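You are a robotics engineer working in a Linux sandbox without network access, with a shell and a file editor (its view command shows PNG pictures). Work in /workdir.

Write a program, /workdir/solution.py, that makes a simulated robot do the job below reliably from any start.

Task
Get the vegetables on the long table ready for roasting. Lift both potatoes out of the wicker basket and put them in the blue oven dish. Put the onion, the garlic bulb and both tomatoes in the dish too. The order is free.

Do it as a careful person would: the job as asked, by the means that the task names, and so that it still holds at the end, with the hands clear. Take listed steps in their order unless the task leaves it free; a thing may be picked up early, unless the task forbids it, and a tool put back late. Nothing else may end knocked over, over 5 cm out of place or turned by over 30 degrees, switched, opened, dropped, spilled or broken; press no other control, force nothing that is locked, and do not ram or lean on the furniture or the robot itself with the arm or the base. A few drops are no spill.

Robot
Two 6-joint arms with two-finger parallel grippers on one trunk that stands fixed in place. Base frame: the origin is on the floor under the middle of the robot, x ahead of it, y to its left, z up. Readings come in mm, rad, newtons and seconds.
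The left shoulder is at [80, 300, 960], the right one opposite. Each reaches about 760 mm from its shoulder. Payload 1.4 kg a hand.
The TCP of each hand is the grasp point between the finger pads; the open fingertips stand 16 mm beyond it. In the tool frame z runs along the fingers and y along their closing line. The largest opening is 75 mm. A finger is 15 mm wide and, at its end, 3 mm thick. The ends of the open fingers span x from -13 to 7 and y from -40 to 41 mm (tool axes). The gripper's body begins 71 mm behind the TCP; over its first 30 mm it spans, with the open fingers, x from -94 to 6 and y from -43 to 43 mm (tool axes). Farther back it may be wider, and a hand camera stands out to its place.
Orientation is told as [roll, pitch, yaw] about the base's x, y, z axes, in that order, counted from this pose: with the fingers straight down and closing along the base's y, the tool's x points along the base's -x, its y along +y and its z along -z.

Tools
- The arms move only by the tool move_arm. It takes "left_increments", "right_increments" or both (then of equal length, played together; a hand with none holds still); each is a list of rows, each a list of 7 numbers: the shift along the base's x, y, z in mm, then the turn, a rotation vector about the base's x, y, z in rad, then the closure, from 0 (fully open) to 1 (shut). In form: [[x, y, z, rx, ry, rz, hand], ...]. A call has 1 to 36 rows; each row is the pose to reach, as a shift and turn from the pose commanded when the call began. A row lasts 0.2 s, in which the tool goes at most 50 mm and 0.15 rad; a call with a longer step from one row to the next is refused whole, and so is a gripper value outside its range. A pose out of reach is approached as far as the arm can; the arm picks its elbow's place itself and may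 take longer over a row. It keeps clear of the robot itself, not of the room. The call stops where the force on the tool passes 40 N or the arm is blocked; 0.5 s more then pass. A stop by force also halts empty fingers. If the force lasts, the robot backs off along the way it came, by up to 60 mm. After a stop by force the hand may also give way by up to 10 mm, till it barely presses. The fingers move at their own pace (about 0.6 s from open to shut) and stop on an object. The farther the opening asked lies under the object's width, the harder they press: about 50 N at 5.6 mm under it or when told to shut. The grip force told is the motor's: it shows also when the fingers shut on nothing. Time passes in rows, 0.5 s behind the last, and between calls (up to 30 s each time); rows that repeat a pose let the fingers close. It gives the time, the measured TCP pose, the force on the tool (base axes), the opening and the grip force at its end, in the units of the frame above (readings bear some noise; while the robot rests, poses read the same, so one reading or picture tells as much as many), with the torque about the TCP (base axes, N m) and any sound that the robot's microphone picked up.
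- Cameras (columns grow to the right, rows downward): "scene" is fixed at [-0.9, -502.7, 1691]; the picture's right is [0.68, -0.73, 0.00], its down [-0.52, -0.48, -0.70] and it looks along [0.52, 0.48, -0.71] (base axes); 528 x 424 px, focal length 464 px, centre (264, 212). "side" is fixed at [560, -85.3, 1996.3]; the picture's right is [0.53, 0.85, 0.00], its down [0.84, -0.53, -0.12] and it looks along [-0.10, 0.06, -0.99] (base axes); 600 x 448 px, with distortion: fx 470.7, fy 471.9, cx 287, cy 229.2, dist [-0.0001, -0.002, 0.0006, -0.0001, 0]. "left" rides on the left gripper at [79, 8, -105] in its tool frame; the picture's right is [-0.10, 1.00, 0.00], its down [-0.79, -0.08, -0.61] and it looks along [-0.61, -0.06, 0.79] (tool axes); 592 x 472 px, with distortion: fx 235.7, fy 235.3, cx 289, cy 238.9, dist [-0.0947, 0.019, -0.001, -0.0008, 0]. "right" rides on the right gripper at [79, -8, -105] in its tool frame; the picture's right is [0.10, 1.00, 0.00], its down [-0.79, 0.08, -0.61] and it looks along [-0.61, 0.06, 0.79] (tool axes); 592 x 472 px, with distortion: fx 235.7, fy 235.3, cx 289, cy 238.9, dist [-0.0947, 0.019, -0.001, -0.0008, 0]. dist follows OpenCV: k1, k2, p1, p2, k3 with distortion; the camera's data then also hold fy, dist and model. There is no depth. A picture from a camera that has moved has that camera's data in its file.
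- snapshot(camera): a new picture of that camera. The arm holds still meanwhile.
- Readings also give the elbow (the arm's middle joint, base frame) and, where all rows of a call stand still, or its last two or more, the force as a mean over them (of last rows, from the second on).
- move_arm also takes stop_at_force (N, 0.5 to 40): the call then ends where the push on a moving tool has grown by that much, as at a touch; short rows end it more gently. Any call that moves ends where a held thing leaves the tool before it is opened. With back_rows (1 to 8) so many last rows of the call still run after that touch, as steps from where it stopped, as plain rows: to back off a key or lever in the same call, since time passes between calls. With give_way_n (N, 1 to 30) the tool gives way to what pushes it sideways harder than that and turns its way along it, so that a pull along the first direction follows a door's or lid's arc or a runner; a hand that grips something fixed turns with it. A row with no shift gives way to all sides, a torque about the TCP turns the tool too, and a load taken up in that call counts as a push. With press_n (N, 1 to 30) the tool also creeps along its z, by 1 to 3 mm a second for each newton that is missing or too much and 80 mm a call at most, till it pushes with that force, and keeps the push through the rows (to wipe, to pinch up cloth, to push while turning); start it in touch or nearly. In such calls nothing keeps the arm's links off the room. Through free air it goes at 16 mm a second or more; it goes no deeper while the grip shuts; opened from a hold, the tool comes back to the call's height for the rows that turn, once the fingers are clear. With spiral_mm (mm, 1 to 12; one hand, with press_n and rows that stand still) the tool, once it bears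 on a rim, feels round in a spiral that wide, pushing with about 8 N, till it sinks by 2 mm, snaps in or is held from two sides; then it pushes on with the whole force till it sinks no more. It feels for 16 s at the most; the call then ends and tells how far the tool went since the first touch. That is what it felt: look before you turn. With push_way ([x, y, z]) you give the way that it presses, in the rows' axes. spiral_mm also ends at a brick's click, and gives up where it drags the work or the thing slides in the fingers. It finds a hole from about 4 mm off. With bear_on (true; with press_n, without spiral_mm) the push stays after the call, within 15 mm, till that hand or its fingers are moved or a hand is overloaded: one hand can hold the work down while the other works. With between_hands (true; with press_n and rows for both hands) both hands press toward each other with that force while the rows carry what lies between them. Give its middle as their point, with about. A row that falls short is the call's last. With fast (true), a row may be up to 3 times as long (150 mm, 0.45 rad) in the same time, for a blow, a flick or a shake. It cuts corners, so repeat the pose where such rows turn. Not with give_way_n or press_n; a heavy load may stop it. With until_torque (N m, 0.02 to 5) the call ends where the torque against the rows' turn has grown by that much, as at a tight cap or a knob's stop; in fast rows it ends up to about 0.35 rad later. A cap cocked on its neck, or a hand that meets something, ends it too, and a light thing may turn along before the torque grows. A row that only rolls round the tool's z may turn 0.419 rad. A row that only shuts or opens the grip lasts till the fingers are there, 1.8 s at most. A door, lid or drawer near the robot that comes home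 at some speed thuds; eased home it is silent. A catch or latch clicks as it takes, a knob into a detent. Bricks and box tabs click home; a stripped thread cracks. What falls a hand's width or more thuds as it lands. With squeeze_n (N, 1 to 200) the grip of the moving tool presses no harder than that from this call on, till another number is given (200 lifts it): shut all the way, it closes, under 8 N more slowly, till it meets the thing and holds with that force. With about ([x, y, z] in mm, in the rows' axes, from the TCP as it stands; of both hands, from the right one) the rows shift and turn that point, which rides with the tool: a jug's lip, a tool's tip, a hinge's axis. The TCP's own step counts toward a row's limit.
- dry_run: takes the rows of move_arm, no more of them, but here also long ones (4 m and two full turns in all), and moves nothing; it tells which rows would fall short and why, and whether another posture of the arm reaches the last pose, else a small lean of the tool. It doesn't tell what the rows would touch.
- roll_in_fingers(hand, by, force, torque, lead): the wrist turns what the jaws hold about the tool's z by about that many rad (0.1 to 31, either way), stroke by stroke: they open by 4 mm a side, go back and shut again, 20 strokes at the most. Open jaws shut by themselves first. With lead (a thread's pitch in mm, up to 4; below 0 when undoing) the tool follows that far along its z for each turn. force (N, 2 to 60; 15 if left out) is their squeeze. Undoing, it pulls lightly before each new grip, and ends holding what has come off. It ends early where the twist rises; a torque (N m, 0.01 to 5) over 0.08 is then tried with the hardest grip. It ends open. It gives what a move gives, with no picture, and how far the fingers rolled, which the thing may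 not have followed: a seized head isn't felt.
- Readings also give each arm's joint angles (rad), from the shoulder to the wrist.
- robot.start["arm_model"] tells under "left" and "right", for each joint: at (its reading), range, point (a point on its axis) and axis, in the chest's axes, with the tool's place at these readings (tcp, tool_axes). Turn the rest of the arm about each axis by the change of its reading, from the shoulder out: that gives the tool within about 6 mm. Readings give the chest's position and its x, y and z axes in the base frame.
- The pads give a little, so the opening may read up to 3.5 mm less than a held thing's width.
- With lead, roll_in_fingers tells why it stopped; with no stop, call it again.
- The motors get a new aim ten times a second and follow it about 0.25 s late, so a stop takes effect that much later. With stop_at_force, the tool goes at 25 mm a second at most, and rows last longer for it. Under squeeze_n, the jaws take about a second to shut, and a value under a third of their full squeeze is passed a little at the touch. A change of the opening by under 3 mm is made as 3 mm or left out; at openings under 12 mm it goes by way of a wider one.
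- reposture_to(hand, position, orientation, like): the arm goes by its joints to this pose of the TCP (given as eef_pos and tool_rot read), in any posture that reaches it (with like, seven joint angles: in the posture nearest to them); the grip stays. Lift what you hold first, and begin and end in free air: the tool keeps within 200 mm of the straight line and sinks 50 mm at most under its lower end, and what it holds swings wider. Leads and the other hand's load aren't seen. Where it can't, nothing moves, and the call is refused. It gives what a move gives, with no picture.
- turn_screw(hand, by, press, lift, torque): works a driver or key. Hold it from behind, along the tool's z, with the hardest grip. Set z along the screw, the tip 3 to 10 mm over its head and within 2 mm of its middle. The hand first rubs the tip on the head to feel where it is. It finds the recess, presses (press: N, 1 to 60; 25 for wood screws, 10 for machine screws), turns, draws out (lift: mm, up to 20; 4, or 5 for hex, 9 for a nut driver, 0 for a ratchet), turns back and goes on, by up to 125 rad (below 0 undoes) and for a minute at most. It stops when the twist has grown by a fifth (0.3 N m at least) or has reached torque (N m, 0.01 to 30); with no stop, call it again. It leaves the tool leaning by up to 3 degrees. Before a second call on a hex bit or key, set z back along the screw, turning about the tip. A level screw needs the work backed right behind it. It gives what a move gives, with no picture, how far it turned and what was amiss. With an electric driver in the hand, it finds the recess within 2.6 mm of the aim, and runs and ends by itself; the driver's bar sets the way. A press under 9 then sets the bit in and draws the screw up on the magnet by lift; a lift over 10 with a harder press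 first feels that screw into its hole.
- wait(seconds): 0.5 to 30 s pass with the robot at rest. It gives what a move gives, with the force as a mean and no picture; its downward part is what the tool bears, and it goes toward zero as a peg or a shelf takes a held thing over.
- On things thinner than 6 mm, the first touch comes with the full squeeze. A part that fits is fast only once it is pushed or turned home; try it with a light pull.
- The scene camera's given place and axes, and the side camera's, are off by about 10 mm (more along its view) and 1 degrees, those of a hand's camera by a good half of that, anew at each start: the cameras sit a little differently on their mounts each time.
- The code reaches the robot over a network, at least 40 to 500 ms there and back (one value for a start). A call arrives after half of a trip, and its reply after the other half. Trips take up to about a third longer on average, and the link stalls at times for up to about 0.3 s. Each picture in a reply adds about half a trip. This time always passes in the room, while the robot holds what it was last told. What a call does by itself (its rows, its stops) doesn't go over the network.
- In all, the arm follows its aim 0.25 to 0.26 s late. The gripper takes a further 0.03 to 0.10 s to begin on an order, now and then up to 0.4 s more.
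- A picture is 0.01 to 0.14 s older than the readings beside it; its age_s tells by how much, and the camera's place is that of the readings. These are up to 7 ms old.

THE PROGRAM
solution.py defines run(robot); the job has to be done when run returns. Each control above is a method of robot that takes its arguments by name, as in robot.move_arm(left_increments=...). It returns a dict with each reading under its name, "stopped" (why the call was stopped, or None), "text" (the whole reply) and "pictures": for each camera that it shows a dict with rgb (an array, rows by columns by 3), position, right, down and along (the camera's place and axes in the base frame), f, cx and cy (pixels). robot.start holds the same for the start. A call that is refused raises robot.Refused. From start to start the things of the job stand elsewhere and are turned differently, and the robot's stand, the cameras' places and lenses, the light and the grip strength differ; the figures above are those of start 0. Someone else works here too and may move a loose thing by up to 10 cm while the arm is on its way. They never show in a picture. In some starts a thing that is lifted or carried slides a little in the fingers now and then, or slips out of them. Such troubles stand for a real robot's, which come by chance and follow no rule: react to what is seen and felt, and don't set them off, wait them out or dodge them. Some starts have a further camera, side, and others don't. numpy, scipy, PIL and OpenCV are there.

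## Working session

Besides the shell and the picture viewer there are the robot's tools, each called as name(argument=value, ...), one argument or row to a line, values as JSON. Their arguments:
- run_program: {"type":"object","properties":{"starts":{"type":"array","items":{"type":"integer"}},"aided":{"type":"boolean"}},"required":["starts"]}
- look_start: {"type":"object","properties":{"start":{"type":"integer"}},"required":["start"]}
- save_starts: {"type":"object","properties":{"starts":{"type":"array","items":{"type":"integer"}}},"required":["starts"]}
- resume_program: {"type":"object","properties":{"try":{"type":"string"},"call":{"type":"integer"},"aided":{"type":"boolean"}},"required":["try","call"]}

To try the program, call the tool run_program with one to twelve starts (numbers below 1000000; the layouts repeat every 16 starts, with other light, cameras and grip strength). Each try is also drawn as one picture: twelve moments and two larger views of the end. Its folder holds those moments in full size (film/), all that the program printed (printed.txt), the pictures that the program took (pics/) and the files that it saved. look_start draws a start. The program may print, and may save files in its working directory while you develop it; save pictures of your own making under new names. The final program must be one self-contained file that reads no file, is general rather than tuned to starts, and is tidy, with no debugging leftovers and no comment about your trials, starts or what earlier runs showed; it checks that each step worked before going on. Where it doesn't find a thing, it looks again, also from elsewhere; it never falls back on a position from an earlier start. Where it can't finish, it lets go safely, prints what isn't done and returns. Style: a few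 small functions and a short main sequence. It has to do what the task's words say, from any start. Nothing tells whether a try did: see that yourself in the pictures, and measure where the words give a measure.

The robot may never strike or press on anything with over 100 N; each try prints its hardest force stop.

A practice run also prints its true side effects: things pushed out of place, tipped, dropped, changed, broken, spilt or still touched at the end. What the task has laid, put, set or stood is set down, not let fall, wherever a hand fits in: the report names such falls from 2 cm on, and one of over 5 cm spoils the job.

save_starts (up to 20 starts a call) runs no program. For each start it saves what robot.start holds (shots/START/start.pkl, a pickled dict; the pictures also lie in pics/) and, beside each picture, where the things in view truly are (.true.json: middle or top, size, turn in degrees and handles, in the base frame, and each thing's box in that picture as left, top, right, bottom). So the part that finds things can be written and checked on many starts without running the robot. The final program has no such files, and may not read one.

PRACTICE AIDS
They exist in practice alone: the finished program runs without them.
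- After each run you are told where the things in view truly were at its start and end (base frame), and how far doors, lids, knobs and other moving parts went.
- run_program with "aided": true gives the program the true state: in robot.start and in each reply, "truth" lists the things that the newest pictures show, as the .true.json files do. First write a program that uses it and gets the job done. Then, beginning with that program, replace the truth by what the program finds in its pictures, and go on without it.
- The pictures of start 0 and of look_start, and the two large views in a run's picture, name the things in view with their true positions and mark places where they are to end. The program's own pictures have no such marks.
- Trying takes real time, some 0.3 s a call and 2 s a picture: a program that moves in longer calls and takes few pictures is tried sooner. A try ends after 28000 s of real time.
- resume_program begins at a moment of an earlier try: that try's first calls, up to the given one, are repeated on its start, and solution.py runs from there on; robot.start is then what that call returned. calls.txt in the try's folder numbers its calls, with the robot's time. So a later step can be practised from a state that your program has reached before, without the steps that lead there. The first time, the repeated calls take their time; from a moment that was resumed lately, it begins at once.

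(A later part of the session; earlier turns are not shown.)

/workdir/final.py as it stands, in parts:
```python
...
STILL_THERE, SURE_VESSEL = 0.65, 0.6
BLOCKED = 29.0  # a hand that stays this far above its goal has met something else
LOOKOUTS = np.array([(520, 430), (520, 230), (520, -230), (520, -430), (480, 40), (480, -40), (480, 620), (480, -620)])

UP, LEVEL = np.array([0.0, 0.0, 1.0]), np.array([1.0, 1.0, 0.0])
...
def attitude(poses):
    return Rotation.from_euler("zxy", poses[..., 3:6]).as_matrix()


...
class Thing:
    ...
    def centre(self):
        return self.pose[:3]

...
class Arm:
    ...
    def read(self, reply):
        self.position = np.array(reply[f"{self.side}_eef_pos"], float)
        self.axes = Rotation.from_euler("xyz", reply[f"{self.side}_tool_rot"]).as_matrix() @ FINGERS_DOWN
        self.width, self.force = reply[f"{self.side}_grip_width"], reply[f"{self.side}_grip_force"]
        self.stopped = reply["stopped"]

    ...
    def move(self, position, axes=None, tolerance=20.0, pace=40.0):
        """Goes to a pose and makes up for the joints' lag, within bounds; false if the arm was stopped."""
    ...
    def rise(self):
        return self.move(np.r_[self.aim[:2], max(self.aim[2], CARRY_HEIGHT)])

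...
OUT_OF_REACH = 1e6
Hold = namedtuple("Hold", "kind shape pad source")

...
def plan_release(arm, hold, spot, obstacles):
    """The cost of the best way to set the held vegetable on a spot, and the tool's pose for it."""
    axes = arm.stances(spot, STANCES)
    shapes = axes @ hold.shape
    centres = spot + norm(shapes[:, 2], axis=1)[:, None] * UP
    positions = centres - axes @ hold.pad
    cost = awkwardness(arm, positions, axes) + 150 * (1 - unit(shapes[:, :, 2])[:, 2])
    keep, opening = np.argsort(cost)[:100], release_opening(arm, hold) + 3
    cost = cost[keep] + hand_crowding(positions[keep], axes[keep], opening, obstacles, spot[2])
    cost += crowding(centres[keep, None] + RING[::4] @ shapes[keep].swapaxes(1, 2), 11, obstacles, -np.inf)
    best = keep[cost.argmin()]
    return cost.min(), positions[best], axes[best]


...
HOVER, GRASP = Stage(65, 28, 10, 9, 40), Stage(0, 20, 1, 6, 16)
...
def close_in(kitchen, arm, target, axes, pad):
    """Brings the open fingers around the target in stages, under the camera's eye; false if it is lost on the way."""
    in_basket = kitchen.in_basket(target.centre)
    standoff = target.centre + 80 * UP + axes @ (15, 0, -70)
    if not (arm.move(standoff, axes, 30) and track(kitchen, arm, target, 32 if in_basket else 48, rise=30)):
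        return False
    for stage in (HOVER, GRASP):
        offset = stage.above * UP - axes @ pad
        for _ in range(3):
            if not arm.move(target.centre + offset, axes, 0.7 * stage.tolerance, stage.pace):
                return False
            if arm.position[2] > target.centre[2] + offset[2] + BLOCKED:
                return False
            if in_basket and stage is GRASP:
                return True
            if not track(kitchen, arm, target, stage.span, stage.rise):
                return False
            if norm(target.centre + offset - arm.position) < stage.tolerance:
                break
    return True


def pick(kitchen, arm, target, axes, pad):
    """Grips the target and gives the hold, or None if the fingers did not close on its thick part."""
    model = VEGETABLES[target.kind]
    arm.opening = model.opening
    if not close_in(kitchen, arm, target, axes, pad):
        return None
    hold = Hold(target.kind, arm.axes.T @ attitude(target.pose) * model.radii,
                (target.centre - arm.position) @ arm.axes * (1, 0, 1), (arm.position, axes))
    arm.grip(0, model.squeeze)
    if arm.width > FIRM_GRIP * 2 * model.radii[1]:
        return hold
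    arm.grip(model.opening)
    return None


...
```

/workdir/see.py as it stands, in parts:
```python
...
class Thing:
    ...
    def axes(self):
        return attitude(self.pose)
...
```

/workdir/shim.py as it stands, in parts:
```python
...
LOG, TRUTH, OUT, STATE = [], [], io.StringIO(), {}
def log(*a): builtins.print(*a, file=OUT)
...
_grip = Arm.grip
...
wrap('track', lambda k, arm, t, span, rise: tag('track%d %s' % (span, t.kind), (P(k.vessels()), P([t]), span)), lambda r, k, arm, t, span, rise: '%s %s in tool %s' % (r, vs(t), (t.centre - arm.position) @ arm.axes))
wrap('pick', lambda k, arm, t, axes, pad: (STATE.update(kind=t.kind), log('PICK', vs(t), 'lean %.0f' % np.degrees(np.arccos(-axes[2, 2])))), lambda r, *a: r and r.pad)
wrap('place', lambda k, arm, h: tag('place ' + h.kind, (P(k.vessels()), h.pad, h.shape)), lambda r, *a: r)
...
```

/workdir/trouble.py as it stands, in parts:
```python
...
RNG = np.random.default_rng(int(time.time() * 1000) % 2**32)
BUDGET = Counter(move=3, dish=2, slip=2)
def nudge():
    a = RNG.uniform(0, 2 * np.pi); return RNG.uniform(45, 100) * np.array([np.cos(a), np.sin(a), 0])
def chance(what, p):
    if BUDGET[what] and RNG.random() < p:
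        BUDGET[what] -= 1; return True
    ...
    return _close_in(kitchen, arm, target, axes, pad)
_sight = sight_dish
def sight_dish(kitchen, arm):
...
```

View /workdir/v/a.png

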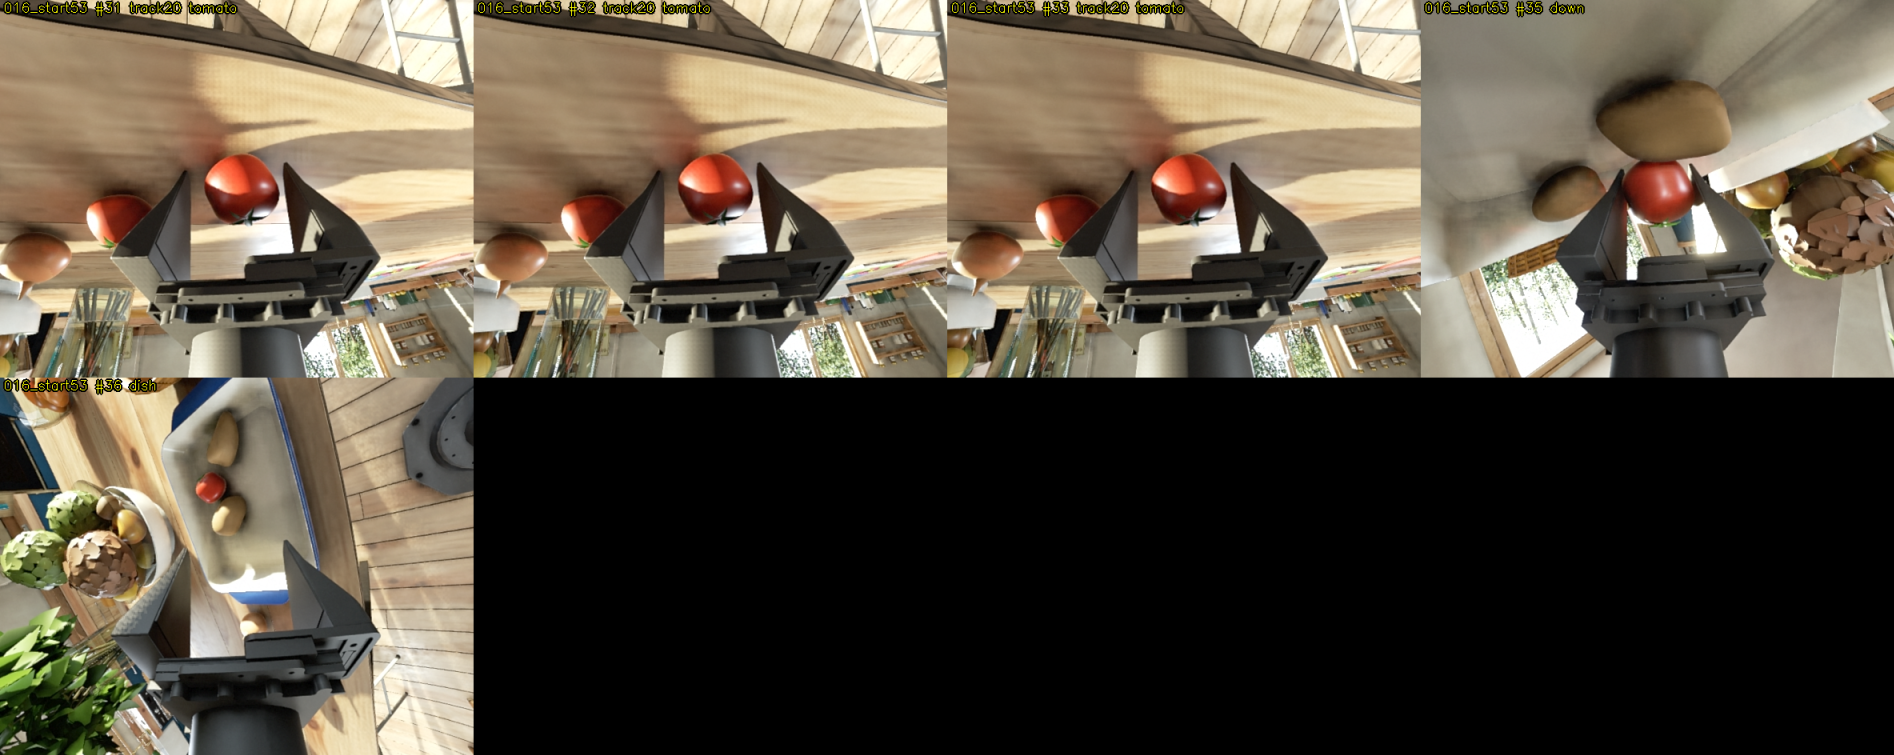

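```bash
cd /workdir; python - <<'E'
s=open('final.py').read()
def rep(a,b):
    global s
    assert s.count(a)==1,a
    s=s.replace(a,b)
rep('''            if arm.position[2] > target.centre[2] + offset[2] + BLOCKED:
                return False
            if in_basket and stage is GRASP:
                return True
''','''            short = (arm.position - target.centre - offset)[2]
            if stage is GRASP and (in_basket or short > BEARING):
                return short < BLOCKED
''')
rep('''BLOCKED = 29.0  # a hand that stays this far above its goal has met something else
''','''BEARING, BLOCKED = 8.0, 29.0  # a hand that stays so far above its goal bears on the ground, or has met something else
''')
rep('''    hold = Hold(target.kind, arm.axes.T @ attitude(target.pose) * model.radii,
                (target.centre - arm.position) @ arm.axes * (1, 0, 1), (arm.position, axes))
''','''    seat = np.clip((target.centre - arm.position) @ arm.axes, pad - (8, 0, 8), pad + (8, 0, 8))
    hold = Hold(target.kind, arm.axes.T @ attitude(target.pose) * model.radii, seat, (arm.position, axes))
''')
rep('''Hold = namedtuple("Hold", "kind shape pad source")''','''Hold = namedtuple("Hold", "kind shape seat source")  # half-axes and middle in the tool's axes; the pose of the grasp''')
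rep("axes @ hold.pad","axes @ hold.seat")
open('final.py','w').write(s)
s=open('shim.py').read()
s=s.replace('r and r.pad','r and r.seat').replace('h.pad','h.seat')
open('shim.py','w').write(s)
s=open('trouble.py').read()
s=s[:s.index('_sight = ')]+'''_carry = carry
def carry(arm, position, axes):
    if STATE.get('tag', '').startswith('place') and not STATE.get('back') and chance('slip', 0.3):
        f = RNG.uniform(0, 0.45); log('TROUBLE slip', STATE['kind'], '%.2f' % f)
        arm.rise(); arm.move(arm.aim + f * (position - arm.aim) * LEVEL); _grip(arm, 75); _grip(arm, 0)
    return _carry(arm, position, axes)
_moved = dish_moved
def dish_moved(kitchen, arm):
    if chance('dish', 0.25):
        d = nudge(); log('TROUBLE dish', d); STATE['tag'] = 'back'
        for t in [kitchen.dish] + kitchen.contents: t.pose = np.r_[t.centre + d, t.pose[3:]]
        return True
    return _moved(kitchen, arm)
'''
s=s.replace("Counter(move=3, dish=2, slip=2)","Counter(move=2, dish=1, slip=1)")
open('trouble.py','w').write(s)
E
awk 'length>120{print FILENAME":"NR": "$0}' final.py; cat final.py shim.py trouble.py > solution.py; python -c "import solution"
```

```text
(no output)
```

run_program(
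  starts=[48,49,50,51,52,54,56,57],
  aided=true,
)

```text
start 48: the program ran to its end; ended at 1248 s after 497 calls; force stops 0; side effects: none; picture: runs/017_start48/film.png
truly, at the start (base frame, mm): potato middle [608.0, -349.0, 933.0], turned 176.0 degrees; oven dish middle [590.0, -80.0, 935.0], turned -90.0 degrees; potato middle [611.0, -412.0, 934.0], turned 177.0 degrees; onion middle [650.0, 170.0, 932.0], turned 180.0 degrees; garlic bulb middle [530.0, 170.0, 925.0], turned 180.0 degrees; tomato middle [600.0, 396.0, 928.0], turned -2.0 degrees; tomato middle [505.0, 245.0, 928.0], turned -56.0 degrees; fruit basket middle [610.0, -380.0, 948.0], turned 180.0 degrees
truly, at the end (base frame, mm): potato middle [648.0, -77.0, 933.0], turned -135.0 degrees; oven dish middle [590.0, -80.0, 935.0], turned -90.0 degrees; potato middle [592.0, -171.0, 931.0], turned -174.0 degrees; onion middle [594.0, -71.0, 938.0], turned -177.0 degrees; garlic bulb middle [553.0, -140.0, 931.0], turned -158.0 degrees; tomato middle [624.0, 5.0, 934.0], turned -84.0 degrees; tomato middle [522.0, -109.0, 936.0], turned -156.0 degrees; fruit basket middle [612.0, -387.0, 948.0], turned 179.0 degrees
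The potato was not set down in the dish; looking again.
The potato was not set down in the dish; looking again.
The garlic was not set down in the dish; looking again.
The garlic was not set down in the dish; looking again.
The garlic was not set down in the dish; looking again.
The garlic was not set down in the dish; looking again.
Not done; not seen in the dish: potato, garlic.

start 49: the program ran to its end; ended at 1100 s after 530 calls; force stops 0; side effects: none; picture: runs/017_start49/film.png
truly, at the start (base frame, mm): potato middle [508.0, -299.0, 933.0], turned 176.0 degrees; oven dish middle [490.0, -30.0, 935.0], turned -90.0 degrees; potato middle [511.0, -362.0, 934.0], turned 177.0 degrees; onion middle [550.0, 220.0, 932.0], turned 180.0 degrees; garlic bulb middle [430.0, 220.0, 925.0], turned 180.0 degrees; tomato middle [448.0, 416.0, 928.0], turned -173.0 degrees; tomato middle [485.0, 318.0, 928.0], turned 124.0 degrees; fruit basket middle [510.0, -330.0, 948.0], turned 180.0 degrees
truly, at the end (base frame, mm): potato middle [542.0, -84.0, 933.0], turned -175.0 degrees; oven dish middle [490.0, -30.0, 935.0], turned -90.0 degrees; potato middle [514.0, -16.0, 933.0], turned -117.0 degrees; onion middle [541.0, 60.0, 938.0], turned 151.0 degrees; garlic bulb middle [519.0, 151.0, 925.0], turned 135.0 degrees; tomato middle [466.0, -106.0, 934.0], turned 157.0 degrees; tomato middle [462.0, -30.0, 934.0], turned 76.0 degrees; fruit basket middle [510.0, -330.0, 948.0], turned 179.0 degrees; kiwi middle [737.0, -119.0, 1025.0], turned -43.0 degrees; apple middle [722.0, -67.0, 1007.0], turned -73.0 degrees
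The tomato was not set down in the dish; looking again.
The tomato was not set down in the dish; looking again.
The garlic was not set down in the dish; looking again.
The garlic was not set down in the dish; looking again.
The garlic was not set down in the dish; looking again.
The garlic was not set down in the dish; looking again.
The garlic was not set down in the dish; looking again.
The garlic was not set down in the dish; looking again.
The garlic was not set down in the dish; looking again.
The garlic was not set down in the dish; looking again.
Not done; not seen in the dish: garlic.

start 50: the program ran to its end; ended at 1153 s after 519 calls; force stops 0; side effects: potato was dropped, not set down; potato was let fall 7 cm into its place; picture: runs/017_start50/film.png
truly, at the start (base frame, mm): potato middle [558.0, -299.0, 933.0], turned 176.0 degrees; oven dish middle [540.0, -30.0, 935.0], turned -90.0 degrees; potato middle [561.0, -362.0, 934.0], turned 177.0 degrees; onion middle [600.0, 220.0, 932.0], turned 180.0 degrees; garlic bulb middle [480.0, 220.0, 925.0], turned 180.0 degrees; tomato middle [523.0, 434.0, 928.0], turned 25.0 degrees; tomato middle [414.0, 202.0, 928.0], turned 90.0 degrees; fruit basket middle [560.0, -330.0, 948.0], turned 180.0 degrees
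truly, at the end (base frame, mm): potato middle [571.0, -194.0, 986.0], turned 162.0 degrees; oven dish middle [540.0, -30.0, 935.0], turned -90.0 degrees; potato middle [587.0, -49.0, 933.0], turned -149.0 degrees; onion middle [569.0, 54.0, 938.0], turned 154.0 degrees; garlic bulb middle [494.0, 47.0, 931.0], turned 149.0 degrees; tomato middle [559.0, -110.0, 935.0], turned -51.0 degrees; tomato middle [508.0, -37.0, 934.0], turned 76.0 degrees; fruit basket middle [562.0, -336.0, 948.0], turned 179.0 degrees
The potato was not set down in the dish; looking again.
The potato was not set down in the dish; looking again.
The tomato was not set down in the dish; looking again.
The potato was not set down in the dish; looking again.
The potato was not set down in the dish; looking again.
The potato was not set down in the dish; looking again.
The potato was not set down in the dish; looking again.
Not done; not seen in the dish: potato.

start 51: the program ran to its end; ended at 757 s after 363 calls; force stops 0; side effects: none; picture: runs/017_start51/film.png
truly, at the start (base frame, mm): potato middle [508.0, -299.0, 933.0], turned 176.0 degrees; oven dish middle [490.0, -30.0, 935.0], turned -90.0 degrees; potato middle [511.0, -362.0, 934.0], turned 177.0 degrees; onion middle [550.0, 220.0, 932.0], turned 180.0 degrees; garlic bulb middle [430.0, 220.0, 925.0], turned 180.0 degrees; tomato middle [499.0, 416.0, 928.0], turned -129.0 degrees; tomato middle [430.0, 299.0, 928.0], turned 158.0 degrees; fruit basket middle [510.0, -330.0, 948.0], turned 180.0 degrees
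truly, at the end (base frame, mm): potato middle [542.0, -92.0, 933.0], turned 176.0 degrees; oven dish middle [490.0, -30.0, 935.0], turned -90.0 degrees; potato middle [441.0, -25.0, 933.0], turned -161.0 degrees; onion middle [560.0, 37.0, 939.0], turned 161.0 degrees; garlic bulb middle [455.0, 43.0, 931.0], turned 147.0 degrees; tomato middle [448.0, -95.0, 932.0], turned -95.0 degrees; tomato middle [505.0, -34.0, 934.0], turned 89.0 degrees; fruit basket middle [510.0, -330.0, 948.0], turned 180.0 degrees; kiwi middle [737.0, -119.0, 1025.0], turned -43.0 degrees; apple middle [722.0, -67.0, 1007.0], turned -73.0 degrees
The potato was not set down in the dish; looking again.
The potato was not set down in the dish; looking again.
The tomato was not set down in the dish; looking again.
The tomato was not set down in the dish; looking again.
The tomato was not set down in the dish; looking again.
All six vegetables are in the dish.

start 52: the program ran to its end; ended at 764 s after 341 calls; force stops 0; side effects: none; picture: runs/017_start52/film.png
truly, at the start (base frame, mm): potato middle [508.0, -249.0, 933.0], turned 176.0 degrees; oven dish middle [490.0, 20.0, 935.0], turned -90.0 degrees; potato middle [511.0, -312.0, 934.0], turned 177.0 degrees; onion middle [504.0, 306.0, 932.0], turned -177.0 degrees; garlic bulb middle [430.0, 270.0, 925.0], turned 180.0 degrees; tomato middle [494.0, 471.0, 928.0], turned 48.0 degrees; tomato middle [398.0, 500.0, 928.0], turned -64.0 degrees; fruit basket middle [510.0, -280.0, 948.0], turned 180.0 degrees
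truly, at the end (base frame, mm): potato middle [537.0, -43.0, 933.0], turned -166.0 degrees; oven dish middle [490.0, 20.0, 935.0], turned -90.0 degrees; potato middle [515.0, 20.0, 933.0], turned -123.0 degrees; onion middle [456.0, 60.0, 939.0], turned 159.0 degrees; garlic bulb middle [451.0, 4.0, 931.0], turned 146.0 degrees; tomato middle [535.0, 114.0, 934.0], turned -32.0 degrees; tomato middle [467.0, -52.0, 934.0], turned -137.0 degrees; fruit basket middle [510.0, -280.0, 948.0], turned -180.0 degrees; kiwi middle [737.0, -69.0, 1025.0], turned -43.0 degrees; artichoke middle [737.0, 40.0, 1087.0], turned -112.0 degrees
The onion was not set down in the dish; looking again.
The onion was not set down in the dish; looking again.
The tomato was not set down in the dish; looking again.
All six vegetables are in the dish.

start 54: the program ran to its end; ended at 522 s after 272 calls; force stops 0; side effects: potato was dropped, not set down; potato was let fall 12 cm into its place; picture: runs/017_start54/film.png
truly, at the start (base frame, mm): potato middle [608.0, -349.0, 933.0], turned 176.0 degrees; oven dish middle [590.0, -80.0, 935.0], turned -90.0 degrees; potato middle [611.0, -412.0, 934.0], turned 177.0 degrees; onion middle [650.0, 170.0, 932.0], turned 180.0 degrees; garlic bulb middle [530.0, 170.0, 925.0], turned 180.0 degrees; tomato middle [606.0, 347.0, 928.0], turned 88.0 degrees; tomato middle [497.0, 398.0, 928.0], turned -95.0 degrees; fruit basket middle [610.0, -380.0, 948.0], turned 180.0 degrees
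truly, at the end (base frame, mm): potato middle [612.0, -158.0, 930.0], turned 171.0 degrees; oven dish middle [590.0, -80.0, 935.0], turned -90.0 degrees; potato middle [631.0, -84.0, 933.0], turned -143.0 degrees; onion middle [573.0, -73.0, 938.0], turned 168.0 degrees; garlic bulb middle [553.0, -10.0, 931.0], turned -170.0 degrees; tomato middle [626.0, 8.0, 934.0], turned 3.0 degrees; tomato middle [540.0, -137.0, 933.0], turned -143.0 degrees; fruit basket middle [604.0, -377.0, 948.0], turned 173.0 degrees
The potato was not set down in the dish; looking again.
The garlic was not set down in the dish; looking again.
All six vegetables are in the dish.

start 56: the program ran to its end; ended at 569 s after 287 calls; force stops 0; side effects: none; picture: runs/017_start56/film.png
truly, at the start (base frame, mm): potato middle [508.0, -299.0, 933.0], turned 176.0 degrees; oven dish middle [490.0, -30.0, 935.0], turned -90.0 degrees; potato middle [511.0, -362.0, 934.0], turned 177.0 degrees; onion middle [550.0, 220.0, 932.0], turned 180.0 degrees; garlic bulb middle [430.0, 220.0, 925.0], turned 180.0 degrees; tomato middle [550.0, 330.0, 928.0], turned -180.0 degrees; tomato middle [417.0, 340.0, 928.0], turned -130.0 degrees; fruit basket middle [510.0, -330.0, 948.0], turned 180.0 degrees
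truly, at the end (base frame, mm): potato middle [547.0, -45.0, 933.0], turned 177.0 degrees; oven dish middle [490.0, -30.0, 935.0], turned -90.0 degrees; potato middle [535.0, -107.0, 933.0], turned -132.0 degrees; onion middle [459.0, -48.0, 938.0], turned 163.0 degrees; garlic bulb middle [457.0, 35.0, 931.0], turned -157.0 degrees; tomato middle [516.0, 26.0, 934.0], turned 147.0 degrees; tomato middle [464.0, -104.0, 934.0], turned -165.0 degrees; fruit basket middle [511.0, -327.0, 948.0], turned 177.0 degrees; kiwi middle [737.0, -119.0, 1025.0], turned -43.0 degrees; apple middle [722.0, -67.0, 1007.0], turned -73.0 degrees
The potato was not set down in the dish; looking again.
The tomato was not set down in the dish; looking again.
The garlic was not set down in the dish; looking again.
All six vegetables are in the dish.

start 57: the program ran to its end; ended at 578 s after 277 calls; force stops 0; side effects: none; picture: runs/017_start57/film.png
truly, at the start (base frame, mm): potato middle [558.0, -249.0, 933.0], turned 176.0 degrees; oven dish middle [540.0, 20.0, 935.0], turned -90.0 degrees; potato middle [561.0, -312.0, 934.0], turned 177.0 degrees; onion middle [520.0, 365.0, 932.0], turned -12.0 degrees; garlic bulb middle [480.0, 270.0, 925.0], turned 180.0 degrees; tomato middle [600.0, 380.0, 928.0], turned -180.0 degrees; tomato middle [472.0, 476.0, 928.0], turned 18.0 degrees; fruit basket middle [560.0, -280.0, 948.0], turned 180.0 degrees
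truly, at the end (base frame, mm): potato middle [603.0, 40.0, 936.0], turned -145.0 degrees; oven dish middle [540.0, 20.0, 935.0], turned -90.0 degrees; potato middle [572.0, -68.0, 933.0], turned -136.0 degrees; onion middle [508.0, -64.0, 938.0], turned -51.0 degrees; garlic bulb middle [514.0, 18.0, 931.0], turned 153.0 degrees; tomato middle [486.0, 78.0, 935.0], turned 176.0 degrees; tomato middle [571.0, 78.0, 934.0], turned -34.0 degrees; fruit basket middle [560.0, -280.0, 948.0], turned 180.0 degrees
The tomato was not set down in the dish; looking again.
The tomato was not set down in the dish; looking again.
All six vegetables are in the dish.
```

```bash
cd /workdir && wc -l final.py && sed -n 1,420p final.py
```

```text
820 final.py
"""Puts the potatoes, the onion, the garlic bulb and the tomatoes into the oven dish.

Things are found by fitting their outlines to the edges and colours that the hand cameras see.
Each vegetable is looked at again on the way to it, gripped, and set down on a free spot of the dish.
Lengths are in mm in the base frame; a pose is [x, y, z, yaw, tilt about x, tilt about y, scale].
"""
from collections import Counter, namedtuple
from dataclasses import dataclass

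import cv2
import numpy as np
from numpy.linalg import norm
from scipy.spatial.transform import Rotation

# A colour is a middle and a spread of (redness, yellowness), both in logarithms of channel ratios.
# "sure" is the score from which a vegetable counts as seen in a vessel; a lumpy one fits its outline less well.
Vegetable = namedtuple("Vegetable", "radii colour spread sure opening squeeze")
Vessel = namedtuple("Vessel", "half corner height depth wall handle colour spread")
VEGETABLES = {
    "potato": Vegetable((35, 23, 20.5), (0.06, 0.56), (0.06, 0.15), 0.72, 65, 25),
    "onion": Vegetable((30, 30, 27), (0.12, 0.40), (0.07, 0.07), 0.92, 75, 25),
    "garlic": Vegetable((26, 21, 15), (0.05, 0.09), (0.07, 0.08), 0.87, 75, 25),
    "tomato": Vegetable((28, 28, 21), (0.78, 0.43), (0.3, 0.2), 0.8, 75, 12),
}
VESSELS = {
    "dish": Vessel((148.5, 107.5), 30, 60, 54, ((0, 45, 54), (2, 18, 26)), 27, (-0.2, -0.75), (0.4, 0.4)),
    "basket": Vessel((104, 104), 104, 87, 80, ((0, 39, 66, 80), (4, 16, 31, 48)), 0, (0.2, 0.8), (0.25, 0.3)),
}
WANTED = Counter(potato=2, onion=1, garlic=1, tomato=2)
TABLE, CARRY_HEIGHT = 905.0, 1060.0
LIT_PART = 5.0  # how far above its middle the lit part of a potato in the basket is centred
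PIVOT_SHARE = 0.4  # a tilted view is levelled about a point this far from the hand toward the vessel
STILL_THERE, SURE_VESSEL = 0.65, 0.6
BEARING, BLOCKED = 8.0, 29.0  # a hand that stays so far above its goal bears on the ground, or has met something else
LOOKOUTS = np.array([(520, 430), (520, 230), (520, -230), (520, -430), (480, 40), (480, -40), (480, 620), (480, -620)])

UP, LEVEL = np.array([0.0, 0.0, 1.0]), np.array([1.0, 1.0, 0.0])
UNTILTED = np.array([1, 1, 1, 1, 0, 0, 1])
RING = np.array([(np.cos(angle), np.sin(angle), 0) for angle in np.arange(32) * np.pi / 16])
FINGERS_DOWN = np.diag([-1.0, 1.0, -1.0])
FULL_OPENING, EMPTY_GRIP = 75.0, 25.0
FIRM_GRIP = 0.8  # share of a vegetable's width that a grip on its thick part spans at least
LOOSE_GRIP = 0.7  # newtons; fingers that press harder still touch something
PAD = np.array([-5.0, 0.0, 1.0])
CAMERA = np.array([79.0, 0.0, -105.0])
FINGER_OUTLINE = np.array([(3.5, 60, -41), (3.7, 44.1, -2.3), (3.7, 41.7, 13.7), (3.7, 37.5, 14),
                           (-8.4, 37.5, 13.7), (-44.6, 37.5, -36)])


# Geometry

def unit(vector):
    return vector / norm(vector, axis=-1, keepdims=True)


def spin(vector):
    return Rotation.from_rotvec(vector).as_matrix()


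def turn_between(first, second):
    return Rotation.from_matrix(second @ first.T).as_rotvec()


def tool_axes(angles):
    return Rotation.from_euler("XYZ", angles).as_matrix() @ FINGERS_DOWN


def tool_angles(axes):
    """Two leans and the wrist's roll; changing these evenly keeps the wrist within its range."""
    return Rotation.from_matrix(axes @ FINGERS_DOWN).as_euler("XYZ")


def attitude(poses):
    return Rotation.from_euler("zxy", poses[..., 3:6]).as_matrix()


def grid(*axes):
    return np.stack(np.meshgrid(*axes, indexing="ij"), -1).reshape(-1, len(axes)).astype(float)


def polyline(corners, count):
    corners = np.array(corners, float)
    length = np.r_[0, np.cumsum(norm(np.diff(corners, axis=0), axis=1))]
    return np.stack([np.interp(np.linspace(0, length[-1], count), length, column) for column in corners.T], -1)


def outlines(eye, kind, poses):
    """The rim of a vessel, or the silhouette of a vegetable as seen from the eye, for each pose."""
    axes, centres = attitude(poses), poses[..., None, :3]
    if kind in VESSELS:
        vessel, way = VESSELS[kind], RING @ spin(0.1 * UP)
        rim = vessel.corner * way + np.sign(way) * np.r_[np.subtract(vessel.half, vessel.corner), 0]
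        return centres + polyline(np.r_[rim, rim[:1]], 65)[:-1] @ axes.swapaxes(-1, -2)
    radii = VEGETABLES[kind].radii * poses[..., None, 6:]
    sight = (eye - centres) @ axes / radii
    far = norm(sight, axis=-1, keepdims=True)
    side = unit(np.cross(sight, (0.01, 0.02, 1)))
    ring = (RING[:, :1] * side + RING[:, 1:2] * np.cross(sight / far, side)) * np.sqrt(np.maximum(1 - far**-2, 0.01))
    return centres + (sight / far**2 + ring) * radii @ axes.swapaxes(-1, -2)


@dataclass(eq=False)
class Thing:
    """A vegetable, placed by its middle, or a vessel, placed by the middle of its rim."""
    kind: str
    pose: np.ndarray
    score: float = 0.0

    @property
    def centre(self):
        return self.pose[:3]

    def near(self, other, distance):
        return norm((self.centre - other.centre)[:2]) < distance

    def local(self, points):
        return (points - self.centre) @ attitude(self.pose)

    def beyond_rim(self, points):
        vessel = VESSELS[self.kind]
        out = abs(self.local(points)[..., :2]) - vessel.half + vessel.corner
        return norm(np.maximum(out, 0), axis=-1) + np.minimum(out.max(-1), 0) - vessel.corner

    def floor(self, step):
        """Points on a vessel's floor on which a vegetable can lie."""
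        steps = np.arange(-150 // step, 150 // step + 1) * step
        points = self.centre + grid(steps, steps, [-VESSELS[self.kind].depth]) @ attitude(self.pose).T
        return points[self.beyond_rim(points) < -30]

    def hides(self, eye, points):
        low, high = self.local(points)[..., 2:], self.local(eye)[2]
        crossing = points + np.clip(low / (low - high), 0, 1) * (eye - points)
        return (self.beyond_rim(points) < 0) != (self.beyond_rim(crossing) < 0)

    def gap(self, points):
        """How far the points are from the thing's surface; below zero inside it."""
        local = self.local(points)
        if self.kind in VEGETABLES:
            return norm(local, axis=-1) * (1 - 1 / (1e-6 + norm(local / VEGETABLES[self.kind].radii, axis=-1)))
        vessel, beyond, depth = VESSELS[self.kind], self.beyond_rim(points), -local[..., 2]
        inside = np.minimum(-beyond - np.interp(depth, *vessel.wall), vessel.depth - depth + 3)
        outside = beyond - 3 - vessel.handle * (abs(local[..., 1]) < 0.65 * vessel.half[1])
        return np.maximum(np.maximum(inside, outside), -depth - 3)


# Seeing

class View:
    """One picture of a hand camera, with the place that it was taken from."""

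    def __init__(self, picture, shift=0.0):
        self.picture, self.eye, self.maps = picture, picture["position"] + shift, {}
        self.axes = np.array([picture["right"], picture["down"], picture["along"]])
        self.clear = np.ones(picture["rgb"].shape[:2], np.float32)

    def ignore(self, line):
        """Leaves out the edges along a line of points."""
        pixels = self.pixels(line)
        cv2.polylines(self.clear, [np.int32(np.c_[pixels.real, pixels.imag])], False, 0, 11)

    def log_colours(self, blur):
        return np.log(cv2.GaussianBlur(self.picture["rgb"].astype(np.float32), (0, 0), blur) + 12)

    def edges(self, blur):
        """Each pixel's edge direction as a doubled angle, as long as the edge stands out from its surroundings."""
        if blur not in self.maps:
            tone = self.log_colours(blur) @ np.float32([[1 / 3, 2, 0], [1 / 3, -2, 1.5], [1 / 3, 0, -1.5]])
            slope = (cv2.Sobel(tone, -1, 1, 0) + 1j * cv2.Sobel(tone, -1, 0, 1)) * blur / 8
            power = (abs(slope) ** 2).sum(2)
            edges = self.clear * (slope**2).sum(2) / (power / 2 + cv2.GaussianBlur(power, (0, 0), 3 * blur) + 0.015**2)
            self.maps[blur] = np.dstack([edges.real, edges.imag]).astype(np.float32)
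        return self.maps[blur]

    def likeness(self, kind):
        if kind not in self.maps:
            model = (VEGETABLES | VESSELS)[kind]
            colour = self.log_colours(1) @ np.float32([[1, 0], [-1.55, 1], [0.55, -1]])
            self.maps[kind] = np.exp(-norm((colour - model.colour) / model.spread, axis=2) ** 2 / 2).astype(np.float32)
        return self.maps[kind]

    def pixels(self, points):
        """Where points show in the picture, as column + 1j * row."""
        lens = self.picture
        k1, k2, p1, p2, k3 = lens.get("dist", np.zeros(5))
        x, y, z = np.moveaxis((points - self.eye) @ self.axes.T, -1, 0)
        x, y = (x, y) / np.maximum(z, np.hypot(x, y) / 2.5)
        r = x * x + y * y
        gain = 1 + r * (k1 + r * (k2 + r * k3))
        x, y = x * gain + 2 * p1 * x * y + p2 * (r + 2 * x * x), y * gain + 2 * p2 * x * y + p1 * (r + 2 * y * y)
        return lens["cx"] + lens["f"] * x + 1j * (lens["cy"] + lens.get("fy", lens["f"]) * y)

    def sample(self, image, pixels):
        rows = pixels.reshape(-1, pixels.shape[-1])
        values = cv2.remap(image, rows.real.astype(np.float32), rows.imag.astype(np.float32), cv2.INTER_LINEAR)
        return values.reshape(pixels.shape + image.shape[2:])

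    def trace(self, points):
        """The pixels of outlines and their normals."""
        pixels = self.pixels(points)
        step = np.gradient(pixels, axis=-1)
        return pixels, 1j * step / (abs(step) + 1e-9)

    def match(self, pixels, normals, blur):
        edges = self.sample(self.edges(blur), pixels)
        return ((edges[..., 0] + 1j * edges[..., 1]) * normals.conj() ** 2).real

    def refine(self, outline, guesses, sigma, widths, seen=1.0):
        """Draws each guess's outline onto the edges in ever narrower bands; sigma is the guesses' uncertainty."""
        poses, steps = guesses, np.linspace(-3, 3, 19)
        for width in widths:
            pixels, normals = self.trace(outline(poses))
            across = normals[..., None]
            match = self.match(pixels[..., None] + across * steps * width / 3, across, max(1, width // 3))
            match *= np.exp(-steps**2 / 27)
            offset, weight = steps[match.argmax(-1)], np.clip(match.max(-1) * seen - 0.2, 0, 1) ** 2
            nudged = np.stack([self.pixels(outline(poses + nudge)) for nudge in np.diag(sigma) / 100], 1)
            slopes = ((nudged - pixels[:, None]) * normals[:, None].conj()).real * 300 / width
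            change, strain = np.zeros_like(poses), (poses - guesses) / sigma
            for _ in range(5):
                pull = slopes * (weight / (1 + (offset - np.einsum("nk,nkm->nm", change, slopes)) ** 2))[:, None]
                stiffness = pull @ slopes.swapaxes(1, 2) + np.eye(len(sigma))
                change = np.linalg.solve(stiffness, pull @ offset[..., None] - strain[..., None])[..., 0]
            poses = poses + change * sigma
        return poses


def peaks(poses, rate, apart, count):
    """The best rated poses that differ by at least so much in x, y, z or yaw. Batches keep the memory small."""
    scores = np.concatenate([rate(batch) for batch in np.array_split(poses, 1 + len(poses) // 2000)])
    chosen, left = [], np.argsort(-scores)[:30000]
    while len(chosen) < count and len(left):
        chosen.append(left[0])
        left = left[(abs(poses[left, :4] - poses[left[0], :4]) > apart).any(1)]
    return poses[chosen]


def vessel_scores(view, kind, poses, blur):
    """Edges along the rim, and the right colour on the dish's handles or inside the basket."""
    marks = grid((-165, -155, 155, 165), range(-40, 41, 20), [-3]) if kind == "dish" else 70 * RING
    colour = view.sample(view.likeness(kind), view.pixels(poses[:, None, :3] + marks @ attitude(poses).swapaxes(1, 2)))
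    return view.match(*view.trace(outlines(view.eye, kind, poses)), blur).mean(1) + 0.3 * colour.mean(1)


def find_vessel(view, kind, around, span, yaw=None):
    xs, ys = (np.arange(middle - half, middle + half, 14) for middle, half in zip(around, span))
    yaws = [0] if kind == "basket" else np.arange(0, np.pi, 0.13) if yaw is None else yaw + np.arange(-4, 5) * 0.13
    poses = grid(xs, ys, TABLE + VESSELS[kind].height + np.arange(-30, 31, 15), yaws, [0], [0], [1])
    poses = peaks(poses, lambda p: vessel_scores(view, kind, p, 4), (15, 15, 1, 0.15), 150)
    sigma = np.array([25, 25, 15, 0.1 if kind == "dish" else 1e-3, 0.05, 0.05, 1e-3])
    for _ in range(2):
        poses = view.refine(lambda p: outlines(view.eye, kind, p), poses, sigma, (15, 9, 9, 5, 5, 3))
        scores = vessel_scores(view, kind, poses, 1)
        best = poses[scores.argmax()]
        poses = np.r_[[best], np.r_[best[:4], 0, 0, 1] + np.random.default_rng(0).normal(0, 0.6 * sigma, (100, 7))]
    return Thing(kind, best, scores.max())


def in_sight(view, points, vessels):
    return ~np.any([vessel.hides(view.eye, points) for vessel in vessels], 0)


def vegetable_scores(view, kind, poses, vessels, blur):
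    """Edges along the silhouette, and the right colour inside it but not around it."""
    points = outlines(view.eye, kind, poses)
    pixels, normals = view.trace(points)
    middle, likeness = pixels.mean(1, keepdims=True), view.likeness(kind)
    core, skin, halo = (view.sample(likeness, middle + size * (pixels - middle)) for size in (0.35, 0.75, 1.3))
    seen = in_sight(view, points, vessels)
    colour = np.minimum(((0.4 * core + 0.6 * skin) * seen).mean(1), 0.3 * seen.mean(1))
    return ((view.match(pixels, normals, blur) - 0.2 * halo) * seen).mean(1) + colour


def fit_vegetable(view, kind, spots, vessels, yaw=None):
    """The likeliest places of one kind of vegetable on the spots. With a known yaw, a lopsided one may seem tilted."""
    long, wide, high = VEGETABLES[kind].radii
    if yaw is None:
        tilt, turns = 1e-3, grid(np.arange(6 if long > wide else 1) * np.pi / 6, [0], [0], [1])
    else:
        tilt, turns = 0.2, [(yaw, -pitch * np.sin(yaw), pitch * np.cos(yaw), 1) for pitch in (-0.4, 0, 0.4)]
    poses = np.c_[np.tile(spots + high * UP, (len(turns), 1)), np.repeat(turns, len(spots), 0)]
    blur = 1 if norm(spots.mean(0) - view.eye) > 220 else 2
    poses = peaks(poses, lambda p: vegetable_scores(view, kind, p, vessels, 2 * blur), (10, 10, 10, 0.6), 60)
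    sigma = np.array([15, 15, 4 if kind == "potato" else 10, 0.25 if long > wide else 1e-3, tilt, tilt, 0.025])
    seen = in_sight(view, outlines(view.eye, kind, poses), vessels)
    poses = view.refine(lambda p: outlines(view.eye, kind, p), poses, sigma, (6 * blur, 4 * blur, 3 * blur), seen)
    scores = vegetable_scores(view, kind, poses, vessels, blur)
    return [Thing(kind, pose * UNTILTED, score) for pose, score in zip(poses, scores)]


def find_vegetables(view, counts, spots, vessels, sure=None, known=(), earlier=()):
    """Adds the surest vegetables to the known ones, up to a count of each kind; earlier sightings lend credit."""
    found, fits = list(known), [fit for kind in counts for fit in fit_vegetable(view, kind, spots, vessels)]
    for fit in fits:
        fit.score += 0.2 * any(fit.kind == other.kind and fit.near(other, 30) for other in earlier)
    for fit in sorted(fits, key=lambda each: -each.score):
        wanted = kinds(found)[fit.kind] < counts[fit.kind] and not any(fit.near(other, 36) for other in found)
        if wanted and fit.score > (sure or VEGETABLES[fit.kind].sure):
            found.append(fit)
    return found


def kinds(things):
    return Counter(thing.kind for thing in things)


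# Moving

class Arm:
    """One arm. It keeps the commanded pose (aim) beside the measured one, since the soft joints trail it."""

    def __init__(self, robot, side):
        self.robot, self.side, self.opening, self.mount = robot, side, FULL_OPENING, np.zeros(3)
        self.sign = 1 if side == "left" else -1
        self.shoulder = np.array([60.0, 300.0 * self.sign, 960.0])
        self.read(robot.start)
        self.aim, self.aim_axes = self.position, self.axes

    def read(self, reply):
        self.position = np.array(reply[f"{self.side}_eef_pos"], float)
        self.axes = Rotation.from_euler("xyz", reply[f"{self.side}_tool_rot"]).as_matrix() @ FINGERS_DOWN
        self.width, self.force = reply[f"{self.side}_grip_width"], reply[f"{self.side}_grip_force"]
        self.stopped = reply["stopped"]

    def fingers(self):
        """The outline of both fingers as the hand camera sees it, in the tool's axes."""
        finger = polyline(FINGER_OUTLINE, 45) - (0, (FULL_OPENING - self.width) / 2, 0)
        return np.r_[finger, finger[::-1] * (1, -1, 1)]

    def holds(self):
        return self.opening == 0 and self.width > EMPTY_GRIP

    def reaches(self, position, axes, spare=0.0):
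        """Whether the links are long enough for a pose and the wrist bends far enough."""
        wrist = position + axes @ np.array([-44.0, 0.0, -166.3]) - self.shoulder
        radius = norm(wrist[..., :2], axis=-1)
        lean = np.arctan2((axes[..., :2, 2] * wrist[..., :2]).sum(-1) / radius, -axes[..., 2, 2])
        out, up = radius - 20 - 74 * np.sin(lean), wrist[..., 2] + 74 * np.cos(lean)
        span = np.hypot(out, up)
        forearm = np.arctan2(out, up) + np.arccos(np.clip((span**2 + 252**2 - 264**2) / (2 * 252 * span), -1, 1))
        return (span < 511 - spare) & (lean + forearm > 1.43 + spare / 200)

    def leaned(self, position, axes):
        """The axes, leaned outward by as little as brings the position within reach."""
        hinge = unit(np.cross(position - self.shoulder, UP))
        options = spin(np.radians(np.arange(0, 70, 0.5))[:, None] * hinge) @ axes
        return options[self.reaches(position, options).argmax()]

    def stances(self, point, angles):
        """Tool axes over a point for (outward lean, sideways lean, roll) in degrees."""
        heading = spin(np.arctan2(*(point - self.shoulder)[1::-1]) * UP)
        lean = Rotation.from_euler("YXZ", np.multiply(angles, (-1, 1, 1)), degrees=True).as_matrix()
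        return heading @ lean @ FINGERS_DOWN

    def send(self, poses, **options):
        """Plays rows of position and tool angles."""
        closure = 1 - self.opening / FULL_OPENING
        aims = [(pose[:3], tool_axes(pose[3:])) for pose in poses]
        rows = [np.r_[aim - self.aim, turn_between(self.aim_axes, axes), closure].tolist() for aim, axes in aims]
        reply = self.robot.move_arm(**{f"{self.side}_increments": rows}, **options)
        self.read(reply)
        self.stopped = self.stopped or "out of reach" in reply["text"]
        self.aim, self.aim_axes = (self.position, self.axes) if self.stopped else aims[-1]

    def glide(self, position, axes, pace=40.0):
        """Commands a straight move that starts and ends gently, at up to pace mm a row."""
        path = np.linspace(np.r_[self.aim, tool_angles(self.aim_axes)], np.r_[position, tool_angles(axes)], 30)
        for pose in path[1:]:
            pose[3:] = tool_angles(self.leaned(pose[:3], tool_axes(pose[3:])))
        effort = np.r_[0, np.cumsum(norm(np.diff(path, axis=0) / np.repeat((pace, 0.105), 3), axis=1))]
        count = int(effort[-1]) + 5
        speed = np.minimum(np.minimum(np.arange(count), np.arange(count)[::-1]) + 0.5, 4)
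        marks = np.cumsum(speed) / speed.sum() * effort[-1]
        poses = np.stack([np.interp(marks, effort, column) for column in path.T], -1)
        for part in np.array_split(poses, 1 + count // 30):
            self.send(part)
            if self.stopped:
                break

    def move(self, position, axes=None, tolerance=20.0, pace=40.0):
        """Goes to a pose and makes up for the joints' lag, within bounds; false if the arm was stopped."""
        axes = self.leaned(position, self.aim_axes if axes is None else axes)
        for _ in range(3):
            near = norm(position - self.position) < 40
            lag = np.clip(self.aim - self.position, (-10, -10, -12), (10, 10, 20)) * near
            self.glide(position + lag, axes, pace)
            if self.stopped or norm(position - self.position) < tolerance:
                break
        return not self.stopped

    def grip(self, opening, squeeze=12):
        self.opening = opening
        self.send([np.r_[self.aim, tool_angles(self.aim_axes)]] * 2, squeeze_n=squeeze)

    def rise(self):
        return self.move(np.r_[self.aim[:2], max(self.aim[2], CARRY_HEIGHT)])

    def park(self):
        home = np.array([380.0, self.shoulder[1], 1150.0])
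        if norm(home - self.aim) > 40:
            self.move(home, FINGERS_DOWN)

    def look(self):
        """A picture, taken once the arm has come to rest."""
        for _ in range(6):
            before = self.position
            self.read(self.robot.wait(seconds=0.7))
            if norm(self.position - before) < 0.4:
                break
        return View(self.robot.snapshot(camera=self.side)["pictures"][self.side], self.axes @ self.mount)

    def peer(self, point, side=1):
        """A steep look at a point, with the wrist rolled so that the fingers stand beside it in the picture."""
        point, roll = np.r_[point[:2], TABLE + 25], side * self.sign
        axes = self.stances(point, grid(range(0, 60, 2), [-12 * roll], [105 * roll]))
        positions = point - axes @ (CAMERA + 335 * np.array([-0.34, 0, 0.94]))
        steepest = self.reaches(positions, axes, 10).argmax()
        self.opening = FULL_OPENING
        self.move(positions[steepest], axes[steepest], 30)
        return self.look()
```

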